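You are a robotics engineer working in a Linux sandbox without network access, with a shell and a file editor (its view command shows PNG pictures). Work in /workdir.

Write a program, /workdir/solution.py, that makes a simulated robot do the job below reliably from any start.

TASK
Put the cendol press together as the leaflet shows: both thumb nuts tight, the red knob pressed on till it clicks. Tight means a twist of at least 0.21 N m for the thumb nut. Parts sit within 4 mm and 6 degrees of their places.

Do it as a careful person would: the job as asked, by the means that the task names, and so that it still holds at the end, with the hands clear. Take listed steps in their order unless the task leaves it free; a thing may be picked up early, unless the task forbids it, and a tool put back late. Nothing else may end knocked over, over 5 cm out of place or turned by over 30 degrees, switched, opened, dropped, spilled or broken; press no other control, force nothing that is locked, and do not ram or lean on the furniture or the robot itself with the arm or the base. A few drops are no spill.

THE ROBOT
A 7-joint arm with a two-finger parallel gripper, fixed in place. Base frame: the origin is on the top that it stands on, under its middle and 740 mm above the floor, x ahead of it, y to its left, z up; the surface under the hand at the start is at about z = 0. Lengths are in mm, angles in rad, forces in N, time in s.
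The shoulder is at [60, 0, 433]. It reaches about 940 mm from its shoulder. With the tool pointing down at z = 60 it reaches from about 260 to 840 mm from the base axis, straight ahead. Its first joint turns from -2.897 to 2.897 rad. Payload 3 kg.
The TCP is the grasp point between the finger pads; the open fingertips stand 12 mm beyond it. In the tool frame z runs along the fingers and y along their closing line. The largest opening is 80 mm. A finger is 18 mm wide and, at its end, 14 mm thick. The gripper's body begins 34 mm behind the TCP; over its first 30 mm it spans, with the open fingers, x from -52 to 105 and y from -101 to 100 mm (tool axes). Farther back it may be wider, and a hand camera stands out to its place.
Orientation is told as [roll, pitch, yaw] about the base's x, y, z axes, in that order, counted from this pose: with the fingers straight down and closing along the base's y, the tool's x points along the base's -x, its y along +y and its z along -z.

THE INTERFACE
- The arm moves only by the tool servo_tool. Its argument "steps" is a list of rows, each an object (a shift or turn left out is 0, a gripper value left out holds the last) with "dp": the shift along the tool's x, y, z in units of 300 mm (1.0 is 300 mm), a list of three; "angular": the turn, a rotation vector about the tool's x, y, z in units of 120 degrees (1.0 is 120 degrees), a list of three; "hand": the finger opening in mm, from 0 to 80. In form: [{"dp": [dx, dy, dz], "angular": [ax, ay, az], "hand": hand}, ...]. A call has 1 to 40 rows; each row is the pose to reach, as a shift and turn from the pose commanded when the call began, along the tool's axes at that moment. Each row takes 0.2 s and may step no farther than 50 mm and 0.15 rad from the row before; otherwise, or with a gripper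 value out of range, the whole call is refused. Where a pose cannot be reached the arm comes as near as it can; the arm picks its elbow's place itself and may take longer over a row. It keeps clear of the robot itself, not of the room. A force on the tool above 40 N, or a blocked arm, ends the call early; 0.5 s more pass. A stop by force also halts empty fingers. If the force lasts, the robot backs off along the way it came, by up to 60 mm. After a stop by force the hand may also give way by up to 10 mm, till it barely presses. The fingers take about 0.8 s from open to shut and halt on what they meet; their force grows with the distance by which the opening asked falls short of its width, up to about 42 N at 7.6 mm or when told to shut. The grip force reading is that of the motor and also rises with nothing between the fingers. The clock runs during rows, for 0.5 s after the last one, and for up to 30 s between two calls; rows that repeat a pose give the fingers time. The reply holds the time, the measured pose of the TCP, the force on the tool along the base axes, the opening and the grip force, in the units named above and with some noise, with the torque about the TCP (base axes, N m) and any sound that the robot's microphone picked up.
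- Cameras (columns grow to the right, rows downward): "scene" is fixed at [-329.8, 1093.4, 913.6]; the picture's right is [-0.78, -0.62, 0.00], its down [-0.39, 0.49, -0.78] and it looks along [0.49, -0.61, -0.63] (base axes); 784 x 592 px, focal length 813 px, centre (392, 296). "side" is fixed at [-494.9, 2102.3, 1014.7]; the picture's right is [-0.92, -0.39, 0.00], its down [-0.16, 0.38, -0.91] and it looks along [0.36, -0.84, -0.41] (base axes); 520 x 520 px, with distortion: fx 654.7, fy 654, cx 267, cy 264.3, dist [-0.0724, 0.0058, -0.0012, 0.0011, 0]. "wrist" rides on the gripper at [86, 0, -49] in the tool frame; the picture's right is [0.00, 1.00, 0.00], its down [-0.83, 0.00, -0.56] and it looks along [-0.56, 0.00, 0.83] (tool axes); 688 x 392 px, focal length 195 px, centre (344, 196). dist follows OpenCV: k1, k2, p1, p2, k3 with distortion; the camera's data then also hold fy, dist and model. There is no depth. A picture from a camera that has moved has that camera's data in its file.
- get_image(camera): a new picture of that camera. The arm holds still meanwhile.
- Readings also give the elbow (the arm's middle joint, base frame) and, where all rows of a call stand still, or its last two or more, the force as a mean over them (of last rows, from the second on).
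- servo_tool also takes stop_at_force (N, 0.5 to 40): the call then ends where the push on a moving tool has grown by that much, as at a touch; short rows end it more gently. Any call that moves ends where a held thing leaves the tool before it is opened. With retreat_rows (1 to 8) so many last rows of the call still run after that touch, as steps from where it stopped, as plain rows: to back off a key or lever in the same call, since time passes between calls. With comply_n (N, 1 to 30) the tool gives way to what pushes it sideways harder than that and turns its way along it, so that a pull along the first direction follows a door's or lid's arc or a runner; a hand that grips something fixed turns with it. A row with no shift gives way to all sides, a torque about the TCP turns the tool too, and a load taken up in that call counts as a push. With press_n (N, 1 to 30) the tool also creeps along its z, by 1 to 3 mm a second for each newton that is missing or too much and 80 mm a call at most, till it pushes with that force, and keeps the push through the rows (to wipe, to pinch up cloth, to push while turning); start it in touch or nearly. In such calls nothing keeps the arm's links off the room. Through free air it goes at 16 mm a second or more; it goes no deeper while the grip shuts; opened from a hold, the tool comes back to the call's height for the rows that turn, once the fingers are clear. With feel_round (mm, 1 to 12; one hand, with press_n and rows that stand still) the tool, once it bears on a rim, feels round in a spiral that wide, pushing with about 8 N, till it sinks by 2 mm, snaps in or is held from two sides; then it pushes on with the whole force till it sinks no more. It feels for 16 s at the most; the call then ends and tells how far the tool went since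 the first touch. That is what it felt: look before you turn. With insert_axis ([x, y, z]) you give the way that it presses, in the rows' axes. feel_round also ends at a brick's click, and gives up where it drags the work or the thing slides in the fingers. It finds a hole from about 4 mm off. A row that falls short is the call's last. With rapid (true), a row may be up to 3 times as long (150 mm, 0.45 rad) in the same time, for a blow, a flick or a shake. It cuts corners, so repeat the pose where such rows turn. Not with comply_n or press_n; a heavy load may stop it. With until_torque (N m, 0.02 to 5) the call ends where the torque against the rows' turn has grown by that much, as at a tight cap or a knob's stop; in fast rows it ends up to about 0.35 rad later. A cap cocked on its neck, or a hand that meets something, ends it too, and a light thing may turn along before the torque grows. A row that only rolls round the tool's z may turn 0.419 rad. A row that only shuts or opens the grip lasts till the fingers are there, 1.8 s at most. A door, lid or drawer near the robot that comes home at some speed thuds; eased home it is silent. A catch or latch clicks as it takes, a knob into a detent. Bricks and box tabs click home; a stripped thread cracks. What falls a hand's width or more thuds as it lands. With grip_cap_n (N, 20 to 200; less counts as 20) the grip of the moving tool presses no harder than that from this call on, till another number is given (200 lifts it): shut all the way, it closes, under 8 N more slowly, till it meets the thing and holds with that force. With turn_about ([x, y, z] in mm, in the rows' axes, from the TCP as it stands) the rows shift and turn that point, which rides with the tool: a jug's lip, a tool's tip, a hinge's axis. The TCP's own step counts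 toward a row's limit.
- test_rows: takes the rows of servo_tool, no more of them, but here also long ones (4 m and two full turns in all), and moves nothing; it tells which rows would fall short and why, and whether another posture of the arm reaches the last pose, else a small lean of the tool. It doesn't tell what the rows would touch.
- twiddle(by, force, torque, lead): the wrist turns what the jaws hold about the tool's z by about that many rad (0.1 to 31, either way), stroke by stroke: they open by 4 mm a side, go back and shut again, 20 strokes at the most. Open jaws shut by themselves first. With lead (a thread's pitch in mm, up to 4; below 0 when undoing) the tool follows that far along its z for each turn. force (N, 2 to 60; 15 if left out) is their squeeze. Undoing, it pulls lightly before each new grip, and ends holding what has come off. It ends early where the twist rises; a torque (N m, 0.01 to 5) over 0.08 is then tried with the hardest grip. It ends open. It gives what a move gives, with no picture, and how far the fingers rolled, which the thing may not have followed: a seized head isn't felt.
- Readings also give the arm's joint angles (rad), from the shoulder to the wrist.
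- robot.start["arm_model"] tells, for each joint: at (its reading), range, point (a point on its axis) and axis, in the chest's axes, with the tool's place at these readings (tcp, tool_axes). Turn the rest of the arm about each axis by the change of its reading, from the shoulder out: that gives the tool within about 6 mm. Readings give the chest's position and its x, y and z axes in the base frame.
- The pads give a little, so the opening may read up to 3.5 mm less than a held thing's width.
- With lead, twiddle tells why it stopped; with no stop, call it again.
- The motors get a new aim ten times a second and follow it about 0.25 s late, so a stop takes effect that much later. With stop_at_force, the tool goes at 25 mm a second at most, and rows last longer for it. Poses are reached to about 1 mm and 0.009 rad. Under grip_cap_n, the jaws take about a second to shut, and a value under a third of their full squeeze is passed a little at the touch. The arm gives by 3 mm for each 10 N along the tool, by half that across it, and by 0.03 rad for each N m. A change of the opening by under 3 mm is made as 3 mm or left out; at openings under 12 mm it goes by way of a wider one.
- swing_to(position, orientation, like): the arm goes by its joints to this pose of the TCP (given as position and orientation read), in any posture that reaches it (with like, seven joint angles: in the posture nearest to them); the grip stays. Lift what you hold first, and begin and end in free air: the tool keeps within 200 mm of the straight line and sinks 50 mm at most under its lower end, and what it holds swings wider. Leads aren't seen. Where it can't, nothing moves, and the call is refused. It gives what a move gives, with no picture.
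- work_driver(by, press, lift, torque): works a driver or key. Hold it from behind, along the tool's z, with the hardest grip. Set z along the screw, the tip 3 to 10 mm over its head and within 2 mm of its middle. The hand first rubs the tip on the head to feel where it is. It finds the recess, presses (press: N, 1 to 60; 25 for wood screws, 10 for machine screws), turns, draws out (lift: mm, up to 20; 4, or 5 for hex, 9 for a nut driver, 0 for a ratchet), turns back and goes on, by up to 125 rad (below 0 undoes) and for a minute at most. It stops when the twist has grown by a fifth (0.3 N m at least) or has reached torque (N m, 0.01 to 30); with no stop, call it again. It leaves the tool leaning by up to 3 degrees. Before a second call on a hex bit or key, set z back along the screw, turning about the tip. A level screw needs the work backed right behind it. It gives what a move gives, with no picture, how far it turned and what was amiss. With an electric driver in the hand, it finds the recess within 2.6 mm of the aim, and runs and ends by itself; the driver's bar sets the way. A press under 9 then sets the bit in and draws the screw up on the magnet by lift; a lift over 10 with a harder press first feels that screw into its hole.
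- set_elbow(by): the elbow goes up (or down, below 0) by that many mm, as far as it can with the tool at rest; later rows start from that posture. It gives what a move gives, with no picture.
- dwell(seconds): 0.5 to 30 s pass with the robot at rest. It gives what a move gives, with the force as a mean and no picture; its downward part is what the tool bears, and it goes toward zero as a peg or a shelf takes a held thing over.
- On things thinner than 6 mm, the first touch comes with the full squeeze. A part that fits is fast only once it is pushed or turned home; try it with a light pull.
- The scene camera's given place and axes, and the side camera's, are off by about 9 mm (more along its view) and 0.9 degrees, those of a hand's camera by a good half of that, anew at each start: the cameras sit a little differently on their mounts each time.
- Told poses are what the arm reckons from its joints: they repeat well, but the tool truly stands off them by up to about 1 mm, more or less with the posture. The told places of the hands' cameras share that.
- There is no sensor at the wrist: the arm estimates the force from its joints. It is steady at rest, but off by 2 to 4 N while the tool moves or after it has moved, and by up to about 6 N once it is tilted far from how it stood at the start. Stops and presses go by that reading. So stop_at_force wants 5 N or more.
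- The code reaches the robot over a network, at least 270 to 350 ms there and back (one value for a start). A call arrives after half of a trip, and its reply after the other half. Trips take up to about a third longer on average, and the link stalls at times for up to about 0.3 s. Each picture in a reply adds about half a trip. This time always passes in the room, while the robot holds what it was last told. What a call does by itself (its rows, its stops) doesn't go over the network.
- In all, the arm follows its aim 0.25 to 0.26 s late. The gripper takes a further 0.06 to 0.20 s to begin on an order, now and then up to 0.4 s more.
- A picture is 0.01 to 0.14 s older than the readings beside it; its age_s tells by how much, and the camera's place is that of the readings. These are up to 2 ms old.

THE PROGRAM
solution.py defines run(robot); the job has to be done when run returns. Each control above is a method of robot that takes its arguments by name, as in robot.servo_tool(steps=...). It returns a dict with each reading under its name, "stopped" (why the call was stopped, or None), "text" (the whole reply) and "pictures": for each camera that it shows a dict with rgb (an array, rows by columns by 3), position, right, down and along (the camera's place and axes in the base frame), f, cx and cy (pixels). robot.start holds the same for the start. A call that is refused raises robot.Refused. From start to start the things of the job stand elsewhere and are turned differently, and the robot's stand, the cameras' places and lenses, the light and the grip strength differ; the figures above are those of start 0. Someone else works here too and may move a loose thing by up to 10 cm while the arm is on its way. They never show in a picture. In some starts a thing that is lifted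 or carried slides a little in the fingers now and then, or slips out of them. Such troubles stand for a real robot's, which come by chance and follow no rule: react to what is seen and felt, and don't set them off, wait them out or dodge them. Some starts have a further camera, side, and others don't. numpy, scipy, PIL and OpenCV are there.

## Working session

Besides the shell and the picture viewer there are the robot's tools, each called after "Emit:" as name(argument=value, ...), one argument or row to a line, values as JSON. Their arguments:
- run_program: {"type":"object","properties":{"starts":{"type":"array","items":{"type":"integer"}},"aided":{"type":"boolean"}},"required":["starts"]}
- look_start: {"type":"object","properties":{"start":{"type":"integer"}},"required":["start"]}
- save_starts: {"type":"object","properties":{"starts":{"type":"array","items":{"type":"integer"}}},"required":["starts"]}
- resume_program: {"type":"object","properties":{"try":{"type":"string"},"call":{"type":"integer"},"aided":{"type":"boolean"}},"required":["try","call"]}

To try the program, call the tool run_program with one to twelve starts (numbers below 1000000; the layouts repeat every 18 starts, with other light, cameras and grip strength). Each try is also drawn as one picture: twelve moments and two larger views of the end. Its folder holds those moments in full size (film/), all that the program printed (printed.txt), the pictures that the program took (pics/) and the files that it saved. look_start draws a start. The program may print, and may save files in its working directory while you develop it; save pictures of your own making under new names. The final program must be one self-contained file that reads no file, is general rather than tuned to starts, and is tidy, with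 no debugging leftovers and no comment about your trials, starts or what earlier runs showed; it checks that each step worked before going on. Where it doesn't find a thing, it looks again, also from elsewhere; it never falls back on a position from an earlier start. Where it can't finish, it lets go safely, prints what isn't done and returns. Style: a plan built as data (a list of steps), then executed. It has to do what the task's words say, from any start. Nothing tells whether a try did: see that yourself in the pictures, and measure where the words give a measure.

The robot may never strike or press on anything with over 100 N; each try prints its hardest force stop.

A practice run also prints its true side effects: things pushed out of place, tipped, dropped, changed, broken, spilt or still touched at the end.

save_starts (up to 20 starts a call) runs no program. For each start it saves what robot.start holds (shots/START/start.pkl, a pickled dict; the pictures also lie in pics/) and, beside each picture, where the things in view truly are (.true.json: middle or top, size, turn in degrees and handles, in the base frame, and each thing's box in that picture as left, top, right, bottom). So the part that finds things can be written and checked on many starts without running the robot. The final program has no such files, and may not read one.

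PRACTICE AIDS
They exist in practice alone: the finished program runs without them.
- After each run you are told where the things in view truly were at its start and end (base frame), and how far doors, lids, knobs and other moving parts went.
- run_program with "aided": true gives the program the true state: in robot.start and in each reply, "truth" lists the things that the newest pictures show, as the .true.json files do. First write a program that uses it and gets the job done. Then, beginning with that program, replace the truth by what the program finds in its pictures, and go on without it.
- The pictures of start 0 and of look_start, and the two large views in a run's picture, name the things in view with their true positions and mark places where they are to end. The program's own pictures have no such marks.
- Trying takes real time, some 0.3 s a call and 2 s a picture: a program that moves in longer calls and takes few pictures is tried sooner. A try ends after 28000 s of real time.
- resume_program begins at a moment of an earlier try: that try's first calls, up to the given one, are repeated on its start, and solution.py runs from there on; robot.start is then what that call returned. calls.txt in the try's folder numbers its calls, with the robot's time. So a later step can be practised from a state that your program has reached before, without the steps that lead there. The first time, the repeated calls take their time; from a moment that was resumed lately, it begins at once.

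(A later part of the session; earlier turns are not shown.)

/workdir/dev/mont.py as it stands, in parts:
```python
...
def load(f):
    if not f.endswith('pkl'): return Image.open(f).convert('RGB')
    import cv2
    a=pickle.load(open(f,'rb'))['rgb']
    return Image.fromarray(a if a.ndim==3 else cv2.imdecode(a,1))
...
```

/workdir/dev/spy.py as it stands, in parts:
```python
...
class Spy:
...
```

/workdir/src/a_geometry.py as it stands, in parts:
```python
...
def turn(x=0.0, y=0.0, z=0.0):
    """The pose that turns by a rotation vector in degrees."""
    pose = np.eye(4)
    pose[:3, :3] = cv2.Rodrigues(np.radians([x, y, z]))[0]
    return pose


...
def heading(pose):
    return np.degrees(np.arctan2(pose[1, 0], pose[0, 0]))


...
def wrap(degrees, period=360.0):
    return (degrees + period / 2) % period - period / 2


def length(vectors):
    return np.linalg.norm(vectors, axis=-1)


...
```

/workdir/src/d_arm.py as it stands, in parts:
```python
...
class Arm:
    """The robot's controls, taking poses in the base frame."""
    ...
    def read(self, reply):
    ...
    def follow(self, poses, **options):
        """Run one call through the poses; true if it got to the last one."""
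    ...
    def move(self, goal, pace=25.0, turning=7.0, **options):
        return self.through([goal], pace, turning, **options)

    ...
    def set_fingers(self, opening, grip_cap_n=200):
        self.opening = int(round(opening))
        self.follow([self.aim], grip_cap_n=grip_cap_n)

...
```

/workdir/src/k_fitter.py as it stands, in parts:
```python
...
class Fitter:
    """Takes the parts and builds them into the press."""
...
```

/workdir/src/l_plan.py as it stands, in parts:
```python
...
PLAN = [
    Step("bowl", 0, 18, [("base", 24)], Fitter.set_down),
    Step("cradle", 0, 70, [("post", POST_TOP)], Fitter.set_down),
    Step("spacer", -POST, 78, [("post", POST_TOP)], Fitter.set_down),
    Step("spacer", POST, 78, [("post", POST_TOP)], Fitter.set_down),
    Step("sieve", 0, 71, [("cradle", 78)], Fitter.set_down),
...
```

View /workdir/v/leaf.png

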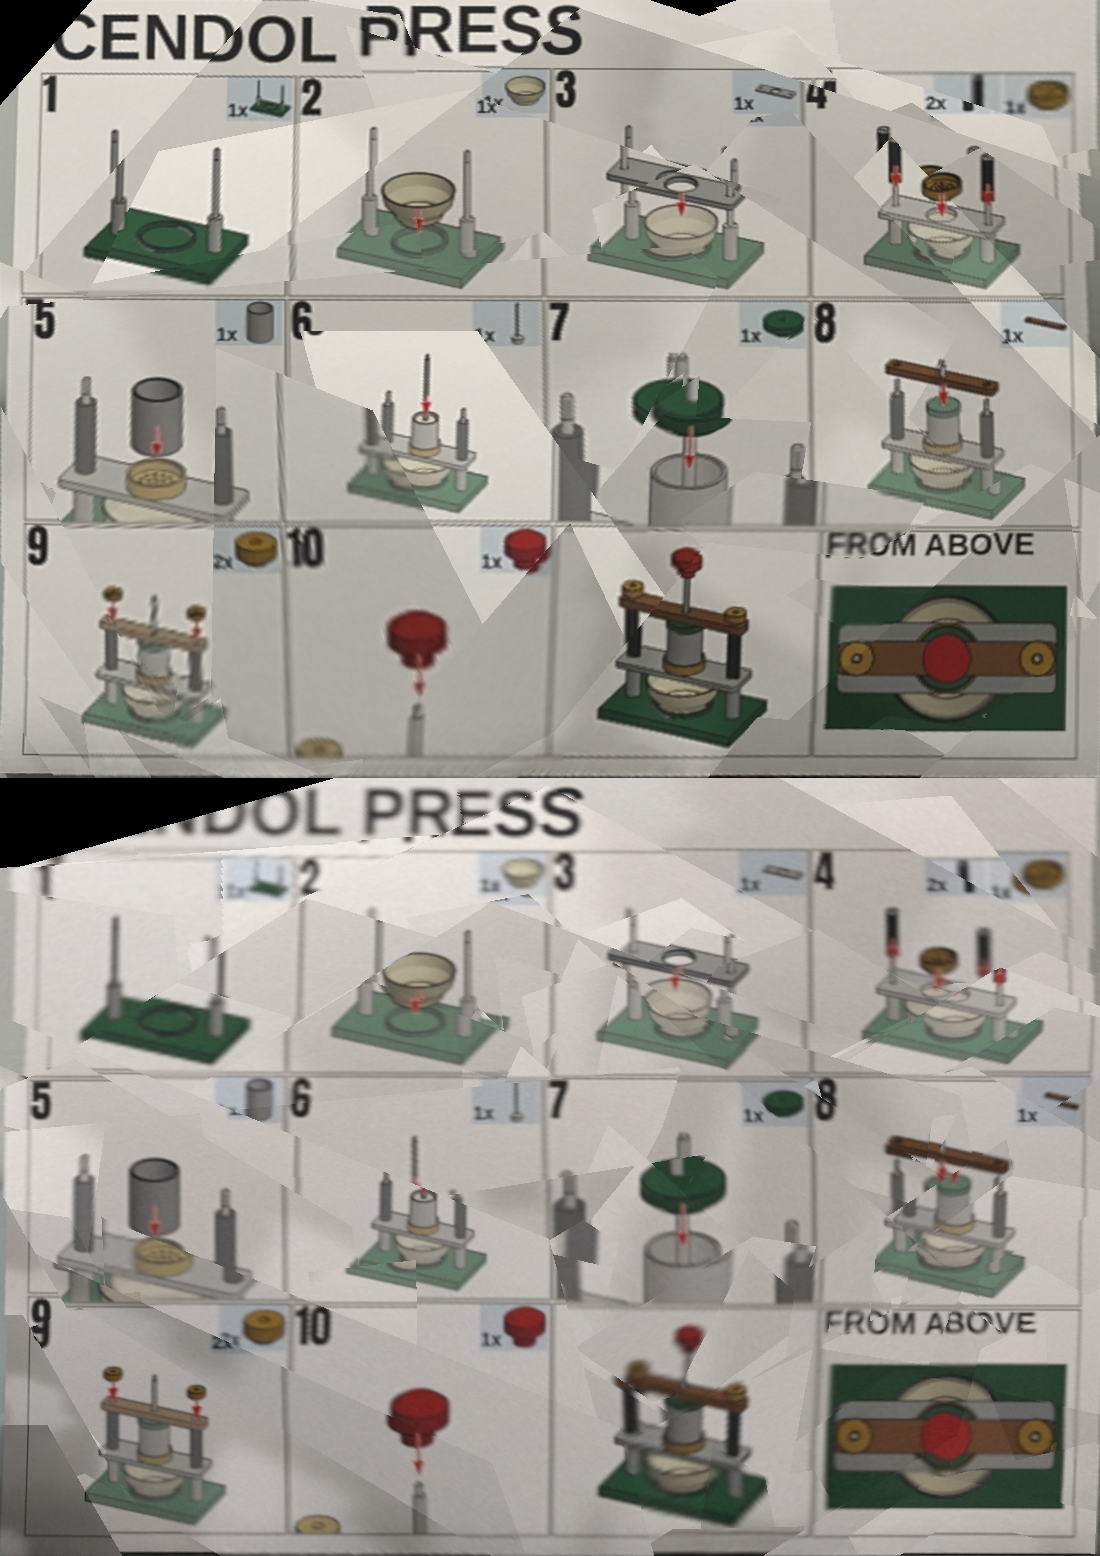

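```bash
cd /workdir && for r in 050_start12 050_start4; do grep -n "until_torque\|STEP nut\|STEP knob" runs/$r/log.txt | sed -E 's/ o\[[^]]*\]//; s/ q\[[^]]*\]//; s/\{.until_torque.: //' | awk '{l[NR]=$0} END{for(i=1;i<=NR;i++){ if (l[i]~/STEP/ || l[i]~/torque/ || l[i+1]~/torque/|| l[i+2]~/torque/|| l[i-1]~/torque/|| l[i-2]~/torque/) print l[i]}}' | cut -c1-170; done
```

```text
759:## STEP nut -76.0 cpu 86
848:539 t977.2 servo18 0.3} p[253.5,293.7,184.7] F[0.5,1.6,-0.6] M[-0.34,0.22,-0.18] w28.8/25.0  
852:543 t986.8 servo18 0.3} p[253.0,294.0,183.8] F[-1.5,6.0,-1.2] M[-0.49,0.31,-0.04] w29.3/24.8  
856:547 t995.9 servo18 0.3} p[253.2,293.9,183.6] F[1.4,1.2,-0.8] M[-0.43,0.36,0.04] w28.3/25.3 stopped in row 11: the torque grew by the amount asked; the  
860:551 t1004.9 servo18 0.3} p[253.6,293.9,183.5] F[-1.2,-0.3,0.9] M[-0.23,-0.01,-0.09] w28.3/24.9  
864:555 t1015.0 servo18 0.3} p[253.6,293.7,182.6] F[0.6,2.7,-6.1] M[-0.15,0.13,-0.07] w29.3/25.3  
868:559 t1022.6 servo18 0.3} p[253.5,294.0,182.3] F[1.0,2.8,0.3] M[-0.29,0.39,0.06] w28.3/24.7 stopped in row 3: the torque grew by the amount asked; the c 
872:563 t1031.8 servo18 0.3} p[253.6,293.7,181.8] F[-1.3,-0.5,-0.1] M[-0.11,-0.04,-0.19] w28.3/25.0  
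876:567 t1042.8 servo18 0.3} p[253.9,293.5,181.5] F[1.8,-2.1,-0.4] M[-0.49,0.1,0.03] w29.5/25.2  
880:571 t1052.7 servo18 0.3} p[253.8,293.7,181.2] F[1.0,3.0,-0.3] M[-0.3,0.22,-0.03] w28.3/24.7 stopped in row 15: the torque grew by the amount asked; the  
884:575 t1059.7 servo18 0.3} p[253.2,293.8,181.1] F[-0.1,1.3,-0.2] M[-0.41,0.13,-0.32] w28.3/25.0 stopped in row 6: the torque grew by the amount asked; the c 
888:579 t1064.6 servo18 0.3} p[253.3,293.8,181.0] F[-1.3,-0.1,3.2] M[-0.41,0.21,0.02] w29.3/25.1 stopped in row 2: the torque grew by the amount asked; the c 
892:583 t1070.8 servo18 0.5} p[253.3,294.0,180.9] F[-1.3,1.4,0.9] M[-0.31,0.06,-0.02] w28.3/24.8 stopped in row 7: the torque grew by the amount asked; the c 
896:587 t1080.9 servo18 0.5} p[252.9,294.2,181.0] F[0.8,1.2,0.4] M[-0.42,0.23,0.13] w29.5/25.1  
907:## STEP nut 76.0 cpu 91
999:669 t1257.0 servo19 0.3} p[386.0,367.7,183.7] F[0.7,0.3,0.1] M[-0.37,0.29,0.0] w29.3/24.6  
1003:673 t1269.2 servo19 0.3} p[386.6,367.5,183.7] F[1.5,-0.2,-1.3] M[-0.47,0.14,0.06] w29.0/24.7  
1007:677 t1275.9 servo19 0.3} p[386.0,368.3,183.4] F[-0.4,2.1,-0.6] M[-0.14,0.15,0.08] w28.3/25.2 stopped in row 3: the torque grew by the amount asked; the c 
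1011:681 t1284.6 servo19 0.3} p[386.4,367.7,182.5] F[0.8,1.3,0.2] M[-0.38,0.11,0.0] w29.3/25.0  
1015:685 t1294.6 servo19 0.3} p[385.8,368.1,182.1] F[0.1,1.4,-1.1] M[-0.55,0.21,0.06] w28.3/24.6  
1019:689 t1305.6 servo19 0.3} p[385.9,368.0,181.8] F[-0.4,1.1,-0.6] M[-0.54,0.09,-0.05] w29.3/25.2  
1023:693 t1317.0 servo19 0.3} p[386.1,368.0,181.3] F[-1.6,2.0,-0.8] M[-0.41,0.08,-0.18] w28.8/25.0  
1027:697 t1327.6 servo19 0.3} p[386.5,367.8,180.7] F[-1.6,1.6,1.1] M[-0.72,0.18,-0.29] w28.3/25.5 stopped in row 18: the torque grew by the amount asked; the  
1031:701 t1334.3 servo19 0.3} p[386.2,367.8,181.4] F[-1.3,-0.9,-0.1] M[-0.36,-0.11,0.02] w28.3/24.4 stopped in row 2: the torque grew by the amount asked; the c 
1035:705 t1339.1 servo19 0.3} p[386.3,368.9,181.6] F[0.5,0.6,0.1] M[-0.3,0.4,0.2] w28.3/25.4 stopped in row 3: the torque grew by the amount asked; the c 
1039:709 t1349.9 servo19 0.5} p[385.9,368.2,181.1] F[-1.2,-0.9,1.2] M[-0.47,0.21,0.34] w29.5/25.0  
1043:713 t1361.9 servo19 0.5} p[386.1,368.0,181.2] F[-2.5,-0.4,1.2] M[-0.39,0.12,-0.05] w29.5/25.0  
1054:## STEP knob 0 cpu 96
892:## STEP nut -76.0 cpu 133
1061:684 t1220.1 servo16 0.3} p[254.8,201.4,181.8] F[-2.9,-2.1,1.0] M[0.16,-0.14,0.24] w28.1/24.4  
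1065:688 t1229.3 servo16 0.3} p[254.6,201.6,181.4] F[-2.6,-3.2,-0.6] M[0.15,0.22,0.1] w28.1/25.2  
1069:692 t1238.5 servo16 0.3} p[255.0,201.2,180.8] F[-1.3,-1.3,-0.5] M[0.14,0.1,-0.2] w28.3/25.3 stopped in row 15: the torque grew by the amount asked; the  
1073:696 t1245.7 servo16 0.3} p[255.0,201.7,181.4] F[-1.8,1.1,3.5] M[0.03,-0.02,0.13] w28.3/24.0 stopped in row 5: the torque grew by the amount asked; the c 
1077:700 t1252.2 servo16 0.3} p[254.9,201.6,180.7] F[-0.3,-0.4,-0.1] M[0.15,-0.03,0.13] w29.0/23.3 stopped in row 6: the torque grew by the amount asked; the c 
1081:704 t1261.3 servo16 0.5} p[254.7,201.2,180.6] F[0.4,-0.6,-0.1] M[0.09,0.17,0.36] w29.4/24.7  
1085:708 t1272.7 servo16 0.5} p[255.1,201.4,180.8] F[-0.9,-2.4,-2.3] M[0.23,-0.03,0.31] w29.4/24.7  
1095:## STEP nut 76.0 cpu 138
1218:815 t1521.2 servo18 0.3} p[269.7,352.9,182.4] F[0.6,-1.2,0.2] M[0.11,0.18,0.09] w29.4/24.3  
1222:819 t1533.0 servo18 0.3} p[269.8,352.8,181.7] F[-0.4,-1.6,-0.8] M[0.26,0.06,0.07] w29.4/22.6  
1226:823 t1540.9 servo18 0.3} p[269.3,352.9,181.8] F[-1.7,-0.2,-1.4] M[0.2,-0.08,0.02] w28.1/25.2 stopped in row 3: the torque grew by the amount asked; the c 
1230:827 t1546.3 servo18 0.3} p[269.4,352.8,180.9] F[-1.5,0.5,0.5] M[-0.1,0.0,0.0] w28.3/23.4 stopped in row 5: the torque grew by the amount asked; the c 
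1234:831 t1552.4 servo18 0.3} p[269.5,352.6,180.7] F[-1.5,-1.3,-1.1] M[0.32,-0.11,-0.11] w28.3/23.0 stopped in row 4: the torque grew by the amount asked; the c 
1238:835 t1563.4 servo18 0.5} p[269.3,352.8,180.7] F[0.4,-1.1,-1.9] M[0.09,0.28,0.25] w29.4/27.2  
1242:839 t1574.1 servo18 0.5} p[269.0,352.7,180.5] F[-1.1,-1.9,-2.3] M[0.22,0.09,0.07] w29.4/24.1  
1253:## STEP knob 0 cpu 144
```

```bash
cd /workdir && cat > dev/nutstat.py <<'E'
import re,glob,sys,numpy as np
for f in sorted(sum((glob.glob(f'/workdir/runs/{p}*/log.txt') for p in sys.argv[1:]),[])):
    seqs=[]
    for l in open(f):
        if 'STEP nut' in l: seqs.append([])
        if 'until_torque' in l and seqs:
            t=float(re.search(r"until_torque': ([\d.]+)",l)[1]); m=re.search(r'stopped in row (\d+): the torque',l)
            mz=float(re.search(r'M\[[^\]]*,([-\d.]+)\]',l)[1]); n=int(re.search(r'servo(\d+)',l)[1])
            seqs[-1].append((t,int(m[1]) if m else 0,mz,n,re.search(r' w(\S+)',l)[1]))
    for s in seqs:
        if s: print(f.split('/')[-2].ljust(12),s[-1][3],''.join('.' if not r else f'[{r}]' for t,r,*_ in s if t<0.4),'|',' '.join(f'{r or "-"}({mz},{w.split("/")[1]})' for t,r,mz,n,w in s if t>0.4))
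E
python3 dev/nutstat.py 042 044 049 050 053 054
```

```text
042_start0   15 ........[5]...[7]....[7]....[6].[9][3][4] | -(0.13,27.0) -(0.14,26.7)
042_start0   18 ....[18]............[7][4][4] | -(0.04,23.7) -(0.0,22.5)
042_start7   18 ....[7].............[8][3][3] | 3(0.25,27.8) -(0.19,27.9)
042_start7   16 ...................[16][3][3] | -(0.01,28.2) -(0.07,28.1)
044_start1   19 ................[18][3][3] | 4(0.16,26.3) 4(-0.06,26.7)
044_start1   18 ..................[3][3][4] | 11(0.0,27.1) -(0.07,26.7)
044_start2   18 ...............[18]..[3][3][5] | -(0.03,23.7) -(0.08,23.7)
044_start2   18 ...............[7].[15][10].[5].[5][5][11] | -(0.23,24.1) -(0.02,24.3)
044_start3   13 ..........[6]...........[13].[13][3][4] | -(0.46,25.2) 10(0.02,24.3)
044_start3   18 .................[10][2][2] | -(0.19,24.2) -(0.07,24.7)
044_start5   16 ...........[16].......[16][3].[4].[5].[4][9][3] | -(-0.03,23.1) -(-0.04,23.1)
044_start5   18 .................[14][2][2] | -(0.07,23.0) -(0.25,23.3)
044_start6   18 ..........[17]......[9][5][3] | 5(0.01,31.1) 4(0.0,31.0)
044_start6   18 ............[5]....[6].[14][4][5] | -(-0.07,31.6) 5(-0.23,31.2)
044_start9   18 .................[10][6]..[6][6].[2][7]..[2][2][2] | 12(0.27,28.4) -(0.17,29.0)
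044_start9   18 ..................[7][14][3] | -(0.64,29.3) -(0.55,29.1)
049_start11  12 .............[9].............[10][12][2] | -(0.12,26.3) 12(0.09,24.0)
049_start11  18 .................[14][4][4] | -(0.48,23.8) -(0.32,22.7)
050_start10  17 ..................[17][3][2] | 3(-0.11,20.0) -(0.05,22.6)
050_start10  18 .................[9][3][3] | -(0.18,22.6) 8(0.03,20.6)
050_start12  18 ............[11]..[3]..[15][6][2] | 7(-0.02,24.8) -(0.13,25.1)
050_start12  19 ............[3]....[18][2][3] | -(0.34,25.0) -(-0.05,25.0)
050_start13  19 ...[13].............[5][2][2] | -(0.13,20.7) 7(0.0,21.4)
050_start13  19 ...[6].............[9].[5][6][5] | -(0.28,20.9) 5(-0.01,22.3)
050_start14  19 ................[17][3][9] | 3(-0.31,30.0) -(0.26,30.0)
050_start14  18 .................[13][3][3] | 3(0.07,30.2) 4(0.31,30.1)
050_start4   16 ...................[15][5][6] | -(0.36,24.7) -(0.31,24.7)
050_start4   18 ..................[3][5][4] | -(0.25,27.2) -(0.07,24.1)
050_start8   16 ....................[11][5][16] | 6(-0.29,31.2) -(0.4,30.8)
050_start8   18 .................[8][3][3] | 3(-0.33,30.8) 5(-0.02,31.3)
053_start15  13 ..........[3]..[9]....[7]...[3].....[5][6][2] | -(0.2,23.5) 3(0.06,21.2)
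053_start15  18 ...........[4]......[4][6].[7][7][2] | -(-0.08,25.5) 6(-0.04,22.8)
053_start16  18 ...........[11].......[12][3][4] | -(0.5,25.0) 9(0.22,24.5)
053_start16  15 .....................[13][3][3] | -(0.28,24.9) -(0.31,24.3)
054_start2   18 [15].................[6][6]..[2][2].[3][2][2] | -(0.4,28.2) -(0.39,27.8)
054_start2   19 .................[7][2][2] | -(0.39,28.6) -(0.33,28.0)
```

```bash
cd /workdir && grep -il "crack" runs/*/printed.txt runs/*/log.txt 2>/dev/null | head; echo ---; grep -l "twiddle" runs/*/calls.txt | head -20; echo ---; grep -h -i "twid" runs/0[0-3]*/printed.txt runs/0[0-3]*/log.txt 2>/dev/null | cut -c1-420 | head -20; ls; ls dev
```

```text
---
runs/017_start16/calls.txt
---
4 t629.0 twidd {'by': 1.0,'force': 15,'torque': 0.3,'lead': 1.25} p[228.6,288.0,185.3] o[0.002,0.003,0.394] F[-0.3,0.9,-0.3] M[-0.08,-0.06,0.12] w45.3/0.3 q[0.94,-0.0,0.1,2.92,0.01,0.22,0.64]  {'mean force': [-0.28,0.94,-0.84],'fingers rolled': 0.995,'strokes': 2}
6 t654.3 twidd {'by': 3.0,'force': 15,'torque': 0.3,'lead': 1.25} p[228.4,288.2,186.4] o[-0.009,-0.004,0.558] F[-0.1,0.3,-0.8] M[0.08,0.11,0.2] w44.3/0.0 q[0.8,-0.01,0.24,2.92,-0.03,0.23,0.51]  {'mean force': [0.01,0.29,-0.72],'fingers rolled': 3.002,'strokes': 3}
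8 t702.8 twidd {'by': 6.0,'force': 15,'torque': 0.3,'lead': 1.25} p[228.2,288.5,186.5] o[-0.018,-0.016,-0.171] F[1.6,-2.1,-0.2] M[0.15,0.3,0.16] w44.3/0.1 q[0.65,-0.01,0.39,2.92,-0.07,0.24,1.28]  {'mean force': [1.55,-2.14,-0.16],'fingers rolled': 6.004,'strokes': 6}
10 t769.8 twidd {'by': 31,'force': 15,'torque': 0.3,'lead': 1.25} p[228.8,288.3,185.0] o[-0.019,-0.002,-0.517] F[0.4,-0.2,-0.1] M[0.06,0.1,0.11] w45.3/0.0 q[0.57,0.0,0.47,2.91,-0.01,0.25,1.56]  {'mean force': [0.48,-0.25,-0.07],'fingers rolled': 7.627,'strokes': 7}
12 t833.6 twidd {'by': 31,'force': 15,'torque': 0.3,'lead': 1.25} p[228.4,288.2,183.4] o[-0.016,0.004,-0.505] F[1.3,-1.2,0.2] M[0.13,0.22,0.22] w44.6/0.0 q[0.54,0.01,0.5,2.92,0.0,0.24,1.54]  {'mean force': [1.37,-1.02,0.26],'fingers rolled': 7.33,'strokes': 7}
__pycache__
dev
pics
runs
shots
solution.py
src
start0
v
ba.py
base.py
c.sh
cal.pkl
dims.py
dropexp.py
edgeres.py
env.py
exp.sh
exp1.py
fall.py
fall.sh
final.sh
findtest.py
fitted.pkl
gaugetest.py
kin0.py
l.sh
lg.sh
mk.sh
mkslip.sh
mont.py
n.sh
null_.py
nutflip.py
nutstat.py
off.py
ortho.py
plantest.py
qstat.py
rearr.py
res.py
safe_055.py
selfgap.py
show.py
slides.py
slip.py
spy.py
sub.py
sumf.py
swings.py
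tail.py
tr.sh
two.sh
vis.py
```

```bash
cd /workdir && cat dev/exp.sh dev/res.py; grep -n "until_torque': 0.5" runs/044_start5/log.txt runs/044_start2/log.txt | cut -c1-200; grep -A6 "until_torque': 0.5" runs/044_start5/log.txt | head -12 | cut -c1-200; python3 - <<'E'
import pickle,glob
f=sorted(glob.glob('/workdir/runs/044_start5/*nut_side*.pkl'))[2]
p=pickle.load(open(f,'rb')); print(f,[t for t in p['truth'] if 'nut' in t['name']]); print(p['reading']['text'])
E
```

```text
#!/bin/bash
# exp.sh : stdin is the experiment's run()
cd /workdir; cat src/[a-z]_*.py dev/spy.py - > solution.py; python3 -m py_compile solution.py && wc -l solution.py
# res.py RUN CALL STEPINDEX [free] : builds a solution that goes on from a saved state
import sys,glob,pickle,os,base64
run,call,idx=sys.argv[1],int(sys.argv[2]),int(sys.argv[3])
fs=[f for f in glob.glob(f'/workdir/runs/{run}/*.pkl') if int(os.path.basename(f).split('_')[0])<=call]
p=pickle.load(open(max(fs,key=lambda f:int(os.path.basename(f).split('_')[0])),'rb'))
st={k:p[k] for k in('mount','told','grey','hold','held','things')}
src=''.join(open(f).read() for f in sorted(glob.glob('/workdir/src/[a-z]_*.py')))+open('/workdir/dev/spy.py').read()
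src+=f'''
import base64
_st=_pk.loads(base64.b64decode({base64.b64encode(pickle.dumps(st))!r}))
def _init(self,arm): self.arm=arm; self.told_mount=_st['told']; self.mount=_st['mount']; self.grey=_st['grey']
Eyes.__init__=_init
def _survey(self):
    a=self.arm; a.things=[Thing(*t) for t in _st['things']]; a.hold=_st['hold']; a.held=None if _st['held'] is None else a.things[_st['held']]
    if a.held: a.opening=HANDLING[a.held.kind].gripping
    self.base=next(t for t in a.things if t.kind=='base')
    for s in _done:
        seat=shift(s.x,0,s.z)
        t=min((t for t in a.things if t.kind==s.kind),key=lambda t:length((t.pose-self.base.pose@seat)[:3,3]))
        if t.seat is None: t.seat=seat; t.pose=self.base.pose@seat
Scout.survey=_survey
_grip=Fitter.grip
def _grip2(self,part,step):
    a=self.arm
    if a.held: self.taken=Way(0,[],0,HANDLING[part.kind].width); self.pinched=inverse(a.hold)[:3,3]; self.way_out=[at_height(a.aim,max(a.aim[2,3],190))]
    else: _grip(self,part,step)
Fitter.grip=_grip2
_done=PLAN[:{idx}]; del PLAN[:{idx}]; del PLAN[{sys.argv[4] if sys.argv[4:] else 99}:]
'''+open('/workdir/dev/tail.py').read()
open('/workdir/solution.py','w').write(src)
runs/044_start5/log.txt:944:617 t1203.8 servo16 {'until_torque': 0.5} p[264.2,180.6,180.4] o[0.0,-0.002,0.759] F[-1.7,-0.1,2.6] M[0.05,-0.25,-0.03] w29.4/23.1 q[1.78,0.54,-1.3,2.73,-1.98,-0.57,1.82]  
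runs/044_start5/log.txt:948:621 t1213.9 servo16 {'until_torque': 0.5} p[264.2,180.6,180.4] o[0.0,0.0,0.763] F[-0.3,0.3,1.0] M[0.2,0.12,-0.04] w29.4/23.1 q[1.78,0.54,-1.3,2.73,-1.98,-0.57,1.82]  
runs/044_start5/log.txt:1121:764 t1540.1 servo18 {'until_torque': 0.5} p[255.6,332.1,181.1] o[0.0,-0.004,0.59] F[-0.7,-0.3,0.6] M[0.12,0.04,0.07] w29.4/23.0 q[1.02,0.12,0.02,2.77,-0.01,0.26,0.46]  
runs/044_start5/log.txt:1125:768 t1552.0 servo18 {'until_torque': 0.5} p[255.4,331.9,180.5] o[0.0,-0.004,0.587] F[-1.0,1.1,0.7] M[-0.09,-0.11,0.25] w29.4/23.3 q[1.02,0.12,0.01,2.77,-0.01,0.26,0.46]  
runs/044_start2/log.txt:894:568 t1120.3 servo18 {'until_torque': 0.5} p[347.6,-188.8,181.0] o[0.0,0.002,0.764] F[0.9,0.3,1.5] M[0.16,0.03,0.03] w28.9/23.7 q[-0.32,0.04,-0.25,2.89,0.04,0.21,-1.37]  
runs/044_start2/log.txt:898:572 t1131.5 servo18 {'until_torque': 0.5} p[347.6,-188.8,180.8] o[-0.002,0.002,0.77] F[0.5,0.2,0.5] M[0.05,0.21,0.08] w29.0/23.7 q[-0.33,0.04,-0.24,2.89,0.04,0.21,-1.38]  
runs/044_start2/log.txt:1064:715 t1463.2 servo18 {'until_torque': 0.5} p[310.7,-41.1,181.2] o[0.0,-0.005,0.759] F[1.4,0.4,1.2] M[0.03,0.17,0.23] w29.0/24.1 q[0.85,0.4,-1.26,2.76,-2.12,-0.45,1.03]  
runs/044_start2/log.txt:1068:719 t1475.2 servo18 {'until_torque': 0.5} p[310.7,-41.1,181.3] o[0.0,0.0,0.759] F[0.6,1.7,-0.1] M[-0.12,-0.03,0.02] w29.0/24.3 q[0.86,0.4,-1.26,2.76,-2.13,-0.45,1.04]  
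617 t1203.8 servo16 {'until_torque': 0.5} p[264.2,180.6,180.4] o[0.0,-0.002,0.759] F[-1.7,-0.1,2.6] M[0.05,-0.25,-0.03] w29.4/23.1 q[1.78,0.54,-1.3,2.73,-1.98,-0.57,1.82]  
618 t1205.2 servo1 {'grip_cap_n': 200} p[264.2,180.6,180.3] o[0.002,-0.002,0.757] F[-1.4,0.0,1.6] M[0.07,-0.26,-0.03] w41.3/0.1 q[1.78,0.54,-1.3,2.73,-1.98,-0.57,1.82]  {'mean force': [-1.45,0.02,1.77
619 t1207.7 servo8  p[264.1,180.6,179.8] o[-0.002,-0.002,2.686] F[-0.9,-0.2,1.3] M[-0.06,-0.04,0.06] w41.3/0.0 q[1.4,0.3,-0.86,2.63,-2.48,-0.39,0.41]  
620 t1209.8 servo1 {'grip_cap_n': 28} p[264.0,180.4,179.7] o[-0.002,-0.001,2.681] F[-0.5,0.5,1.2] M[-0.11,0.03,0.11] w29.4/23.4 q[1.41,0.3,-0.86,2.63,-2.48,-0.39,0.41]  {'mean force': [-0.74,-0.28,1.8
621 t1213.9 servo16 {'until_torque': 0.5} p[264.2,180.6,180.4] o[0.0,0.0,0.763] F[-0.3,0.3,1.0] M[0.2,0.12,-0.04] w29.4/23.1 q[1.78,0.54,-1.3,2.73,-1.98,-0.57,1.82]  
622 t1215.2 servo1 {'grip_cap_n': 200} p[264.2,180.5,180.3] o[0.001,0.0,0.761] F[-0.3,-0.1,1.0] M[0.17,0.1,-0.13] w41.3/0.1 q[1.78,0.54,-1.3,2.73,-1.98,-0.57,1.82]  {'mean force': [-0.38,-0.11,1.01]}
623 t1217.2 servo4 {'stop_at_force': 22} p[264.4,180.4,207.6] o[0.001,-0.002,0.761] F[-1.8,-0.4,-0.3] M[0.06,-0.2,-0.24] w41.3/0.0 q[1.89,0.46,-1.4,2.69,-2.21,-0.57,2.05]  
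624 picture nut_side_views
## MOVED nut [264. 180. 180.] [264. 180. 172.] tilt 0
625 picture nut_side_views
## pinpoint base 156 0.89 [-0.01 -0.24  0.29  0.   -0.    0.08] err [ 0.2 -0.5  0.3  0.4]
--
/workdir/runs/044_start5/624_nut_side_views.pkl [{'name': 'thumb nut', 'centre': [264.0, 180.0, 172.0], 'size': [30.0, 29.0, 16.0], 'yaw': -75.0, 'tilt': 0, 'foot_top_z': [164.0, 180.0]}, {'name': 'thumb nut', 'centre': [341.0, -15.0, 12.0], 'size': [30.0, 29.0, 16.0], 'yaw': 36.0, 'tilt': 0, 'foot_top_z': [4.0, 20.0]}]
t: 1217.2
position: [264.4, 180.4, 207.6]
orientation: [0.001, -0.002, 0.761]
ft_force: [-1.8, -0.4, -0.3]
moment: [0.06, -0.2, -0.24]
width: 41.3
grasp_force: 0.0
joint angles: [1.887, 0.456, -1.396, 2.688, -2.211, -0.574, 2.047]
elbow: [90.1, 170.0, 710.0]
joints allow a turn about the tool's z of: [0.0, -6.283]
chest position: [0.0, 0.0, 433.1]
chest axes: [[1.0, 0.0, 0.0], [0.0, 1.0, 0.0], [0.0, 0.0, 1.0]]
```

```bash
cd /workdir && cat > /tmp/resid.py <<'E'
import re,glob,sys,numpy as np,collections
R=collections.defaultdict(list)
for f in sorted(sum((glob.glob(f'/workdir/runs/{p}*/log.txt') for p in '042 044 049 050 053 054'.split()),[])):
    L=open(f).read().split('\n')
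    mz=lambda l:float(re.search(r'M\[[^\]]*,([-\d.]+)\]',l)[1])
    for i,l in enumerate(L):
        if 'until_torque' in l:
            t=float(re.search(r"until_torque': ([\d.]+)",l)[1]); m='the torque' in l
            R[t,m].append((mz(l)-mz(L[i+1]),mz(L[i+1])-mz(L[i-1]),mz(L[i-1])-mz(L[i-2])))
for k,v in R.items(): print(k,len(v),np.mean(v,0).round(3),np.std(v,0).round(3))
E
python3 /tmp/resid.py; grep -n "^7[012][0-9] " runs/044_start2/log.txt | sed -n 12,24p | cut -c1-170
dev/exp.sh <<'E'
def run(robot):
    arm=Arm(robot); end=arm.aim
    def yaw():
        T=robot.get_image(camera='wrist')['truth']
        t=min((t for t in T if 'nut' in t['name']),key=lambda t:length(np.subtract(t['centre'],arm.pose[:3,3])))
        return t['yaw'],t['centre'][2]
    print('begin',yaw())
    def stroke(sq,tq,span=100,turning=7):
        arm.move(end@turn(z=-span),turning=14); arm.set_fingers(0,grip_cap_n=sq); g=arm.reply['grasp_force']; a=heading(arm.pose)
        arm.move(end,turning=turning,until_torque=tq); st=(arm.reply['stopped'] or '')[:18]; m=[arm.reply['moment'][2]]
        for _ in range(3): m.append(robot.dwell(seconds=0.5)['moment'][2])
        b=heading(arm.pose); arm.set_fingers(41); z=[arm.reply['moment'][2]]
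        for _ in range(3): z.append(robot.dwell(seconds=0.5)['moment'][2])
        print(sq,tq,'grip',g,st,'rolled',round(wrap(a-b)),'M',m,round(np.mean(m)-np.mean(z),2),yaw(),arm.heard); arm.heard=''
    for sq,tq in ((25,2),(25,2),(28,2),(28,2),(32,2),(32,2),(36,2),(36,2),(200,0.5),(200,0.5),(200,2),(200,2),(200,2),(200,2)):
        stroke(sq,tq)
E
```

```text
(0.3, False) 659 [ 0.001 -0.006  0.007] [0.063 0.102 0.048]
(0.3, True) 155 [-0.018  0.049 -0.005] [0.134 0.143 0.078]
(0.5, False) 48 [ 0.158  0.003 -0.023] [0.143 0.141 0.088]
(0.5, True) 24 [ 0.014  0.055 -0.015] [0.143 0.106 0.071]
1060:711 t1452.4 servo18 {'until_torque': 0.3} p[310.8,-41.4,181.1] o[0.0,0.002,1.805] F[-0.5,-0.6,5.6] M[-0.03,0.03,0.45] w28.7/31.9 q[0.68,0.3,-1.04,2.7,-2.38,-0.38,0.2
1061:712 t1454.1 servo1 {'grip_cap_n': 200} p[310.8,-41.4,181.1] o[0.0,0.002,1.798] F[1.2,0.3,0.8] M[-0.05,0.22,0.28] w40.6/0.1 q[0.68,0.3,-1.04,2.71,-2.38,-0.38,0.28]  {
1062:713 t1455.9 servo5  p[310.5,-41.3,180.9] o[0.0,-0.003,2.95] F[1.1,0.2,0.2] M[0.0,-0.05,0.1] w40.6/0.1 q[0.41,0.24,-0.72,2.66,-2.66,-0.34,-0.55]  
1063:714 t1457.9 servo1 {'grip_cap_n': 28} p[310.6,-41.1,180.8] o[0.0,-0.003,2.946] F[0.5,-0.1,0.7] M[0.0,-0.04,-0.01] w29.3/25.2 q[0.42,0.24,-0.72,2.66,-2.66,-0.34,-0.55
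1064:715 t1463.2 servo18 {'until_torque': 0.5} p[310.7,-41.1,181.2] o[0.0,-0.005,0.759] F[1.4,0.4,1.2] M[0.03,0.17,0.23] w29.0/24.1 q[0.85,0.4,-1.26,2.76,-2.12,-0.45,1.03
1065:716 t1464.4 servo1 {'grip_cap_n': 200} p[310.7,-41.1,181.1] o[0.0,-0.004,0.757] F[1.0,0.0,1.2] M[0.02,0.13,0.23] w40.9/0.2 q[0.85,0.4,-1.26,2.76,-2.12,-0.45,1.03]  {
1066:717 t1467.2 servo9  p[310.6,-41.2,180.9] o[-0.003,0.003,2.946] F[1.3,0.5,-0.2] M[0.01,0.27,0.07] w40.9/0.0 q[0.38,0.23,-0.68,2.66,-2.68,-0.33,-0.53]  
1067:718 t1468.7 servo1 {'grip_cap_n': 28} p[310.6,-41.1,180.8] o[-0.004,0.004,2.942] F[1.2,0.2,-0.5] M[0.15,0.22,0.13] w29.3/25.2 q[0.38,0.23,-0.68,2.66,-2.68,-0.33,-0.5
1068:719 t1475.2 servo18 {'until_torque': 0.5} p[310.7,-41.1,181.3] o[0.0,0.0,0.759] F[0.6,1.7,-0.1] M[-0.12,-0.03,0.02] w29.0/24.3 q[0.86,0.4,-1.26,2.76,-2.13,-0.45,1.04
1069:720 t1476.6 servo1 {'grip_cap_n': 200} p[310.6,-41.1,181.2] o[0.0,0.0,0.759] F[0.4,1.5,-0.1] M[-0.16,0.02,0.05] w41.0/0.1 q[0.86,0.4,-1.26,2.76,-2.13,-0.45,1.04]  {'
1070:721 t1478.6 servo4 {'stop_at_force': 22} p[310.5,-41.5,207.9] o[0.0,0.0,0.759] F[0.0,1.2,-0.2] M[-0.06,0.07,0.21] w41.0/0.0 q[1.06,0.41,-1.46,2.74,-2.25,-0.53,1.18] 
1071:722 t1479.9 servo2  p[307.2,-13.0,213.3] o[0.0,0.002,0.759] F[1.8,0.3,-0.1] M[0.14,0.06,0.09] w41.0/0.0 q[1.24,0.37,-1.52,2.75,-2.32,-0.52,1.36]  
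1072:723 picture nut_side_views
2084 solution.py
```

Emit:
resume_program(
  try="044_start2",
  call=720,
  aided=true,
)

```text
start 2: the program ran to its end; ended at 1763 s after 155 calls; force stops 0; side effects: none; picture: runs/056_start2/film.png
truly, at the start (base frame, mm): press base middle [329.0, -115.0, 89.0], turned -76.0 degrees; enamel bowl middle [528.0, 10.0, 24.0], turned -39.0 degrees; spacer middle [246.0, -271.0, 41.0], turned -137.0 degrees; spacer middle [137.0, -374.0, 41.0], turned -137.0 degrees; cradle plate middle [125.0, -252.0, 23.0], turned -137.0 degrees; yoke bar middle [75.0, -199.0, 25.0], turned -137.0 degrees; sieve cup middle [523.0, 215.0, 15.0], turned -138.0 degrees; barrel middle [631.0, 97.0, 34.0], turned -138.0 degrees; plunger middle [577.0, 156.0, 78.0], turned -138.0 degrees; barrel lid middle [463.0, 160.0, 12.0], turned -138.0 degrees; thumb nut middle [212.0, -303.0, 12.0], turned -137.0 degrees; thumb nut middle [172.0, -342.0, 12.0], turned -137.0 degrees; palm knob middle [402.0, 105.0, 20.0], turned -138.0 degrees; draining tray middle [513.0, 104.0, 7.0], turned -138.0 degrees; cendol press leaflet middle [462.0, -313.0, 133.0], turned -133.0 degrees
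truly, at the end (base frame, mm): press base middle [300.0, -122.0, 89.0], turned -96.0 degrees; enamel bowl middle [300.0, -122.0, 38.0], turned -31.0 degrees; spacer middle [293.0, -198.0, 115.0], turned -142.0 degrees; spacer middle [309.0, -47.0, 115.0], turned -95.0 degrees; cradle plate middle [301.0, -122.0, 74.0], turned -96.0 degrees; yoke bar middle [301.0, -122.0, 158.0], turned -96.0 degrees; sieve cup middle [302.0, -122.0, 82.0], turned 142.0 degrees; barrel middle [303.0, -123.0, 112.0], turned 167.0 degrees; plunger middle [301.0, -123.0, 157.0], turned 151.0 degrees; barrel lid middle [302.0, -123.0, 144.0], turned -170.0 degrees; thumb nut middle [200.0, -312.0, 12.0], turned -137.0 degrees; thumb nut middle [159.0, -350.0, 12.0], turned -137.0 degrees; palm knob middle [402.0, 105.0, 20.0], turned -138.0 degrees; draining tray middle [513.0, 104.0, 7.0], turned -138.0 degrees; cendol press leaflet middle [462.0, -313.0, 133.0], turned -133.0 degrees; ribbed tray middle [124.0, -279.0, 10.0], turned -137.0 degrees
begin (-137.0, 12.0)
25 2 grip 26.9  rolled 100 M [0.09, 0.09, 0.09, 0.1] 0.04 (-137.0, 12.0) 
25 2 grip 27.2  rolled 100 M [0.18, 0.15, 0.17, 0.17] 0.08 (-137.0, 12.0) 
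28 2 grip 27.3  rolled 100 M [0.17, 0.18, 0.17, 0.17] 0.06 (-137.0, 12.0) 
28 2 grip 27.1  rolled 100 M [0.18, 0.18, 0.19, 0.2] 0.05 (-137.0, 12.0) 
32 2 grip 32.3  rolled 100 M [0.37, 0.36, 0.37, 0.28] 0.12 (-137.0, 12.0) 
32 2 grip 31.5  rolled 100 M [0.34, 0.3, 0.34, 0.3] 0.13 (-137.0, 12.0) 
36 2 grip 31.9  rolled 100 M [0.25, 0.27, 0.22, 0.28] 0.08 (-137.0, 12.0) 
36 2 grip 32.2  rolled 100 M [0.21, 0.27, 0.22, 0.21] 0.08 (-137.0, 12.0) 
200 0.5 grip 32.2  rolled 100 M [0.15, 0.16, 0.19, 0.11] 0.09 (-137.0, 12.0) 
200 0.5 grip 31.6  rolled 100 M [0.17, 0.12, 0.13, 0.11] 0.08 (-137.0, 12.0) 
200 2 grip 31.6  rolled 100 M [0.25, 0.2, 0.29, 0.24] 0.1 (-137.0, 12.0) 
200 2 grip 32.6  rolled 100 M [0.33, 0.34, 0.28, 0.37] 0.09 (-137.0, 12.0) 
200 2 grip 31.7  rolled 100 M [0.14, 0.21, 0.13, 0.13] 0.05 (-137.0, 12.0) 
200 2 grip 32.3  rolled 100 M [0.15, 0.09, 0.18, 0.14] 0.08 (-137.0, 12.0)
```

```bash
cd /workdir && dev/exp.sh <<'E'
PLAN[:]=[PLAN[i] for i in (1,2,3,8,9)]
del PLAN[3].guides[0]
_stroke=Fitter.stroke; _tight=Fitter.screw_tight; S={}
def stroke(self,nut,span,torque,squeeze):
    arm=self.arm; follow=arm.follow; rec=[]
    def f(*a,**k):
        r=follow(*a,**k); rec.append((k,arm.reply,arm.pose)); return r
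    arm.follow=f; r=_stroke(self,nut,span,torque,squeeze); del arm.follow
    T=arm.robot.get_image(camera='wrist')['truth']
    t=min((t for t in T if 'nut' in t['name']),key=lambda t:length(np.subtract(t['centre'],arm.pose[:3,3])))
    b=[u['yaw'] for u in T if 'base' in u['name']]
    S['span']=span; d=wrap(S.get('y',0)-t['yaw']); S['y']=t['yaw']
    rolled=round(wrap(heading(rec[-3][2])-heading(rec[-2][2])))
    if abs(rolled-d)>25 or r: print(f"sq{squeeze:.0f} tq{torque} grip {rec[-3][1]['grasp_force']}/{rec[-2][1]['grasp_force']} {'STOP' if r else ''} rolled {rolled} nut {d} z{t['centre'][2]} base {b} M {[x[1]['moment'][2] for x in rec[-3:]]} {arm.heard}")
    arm.heard=''; return r
def tight(self,step):
    nut=self.arm.held; _tight(self,step); print('escalate')
    for sq,tq in ((28,3),(32,3),(32,3),(36,3),(36,3),(200,0.4),(200,0.5),(200,0.6),(200,0.7),(200,0.8),(200,1),(200,3),(200,3),(200,3)):
        self.stroke(nut,S['span'],tq,sq)
Fitter.stroke=stroke; PLAN[-1].finish=tight
_run=run
def run(robot): _run(Spy(robot))
E
```

```text
2090 solution.py
```

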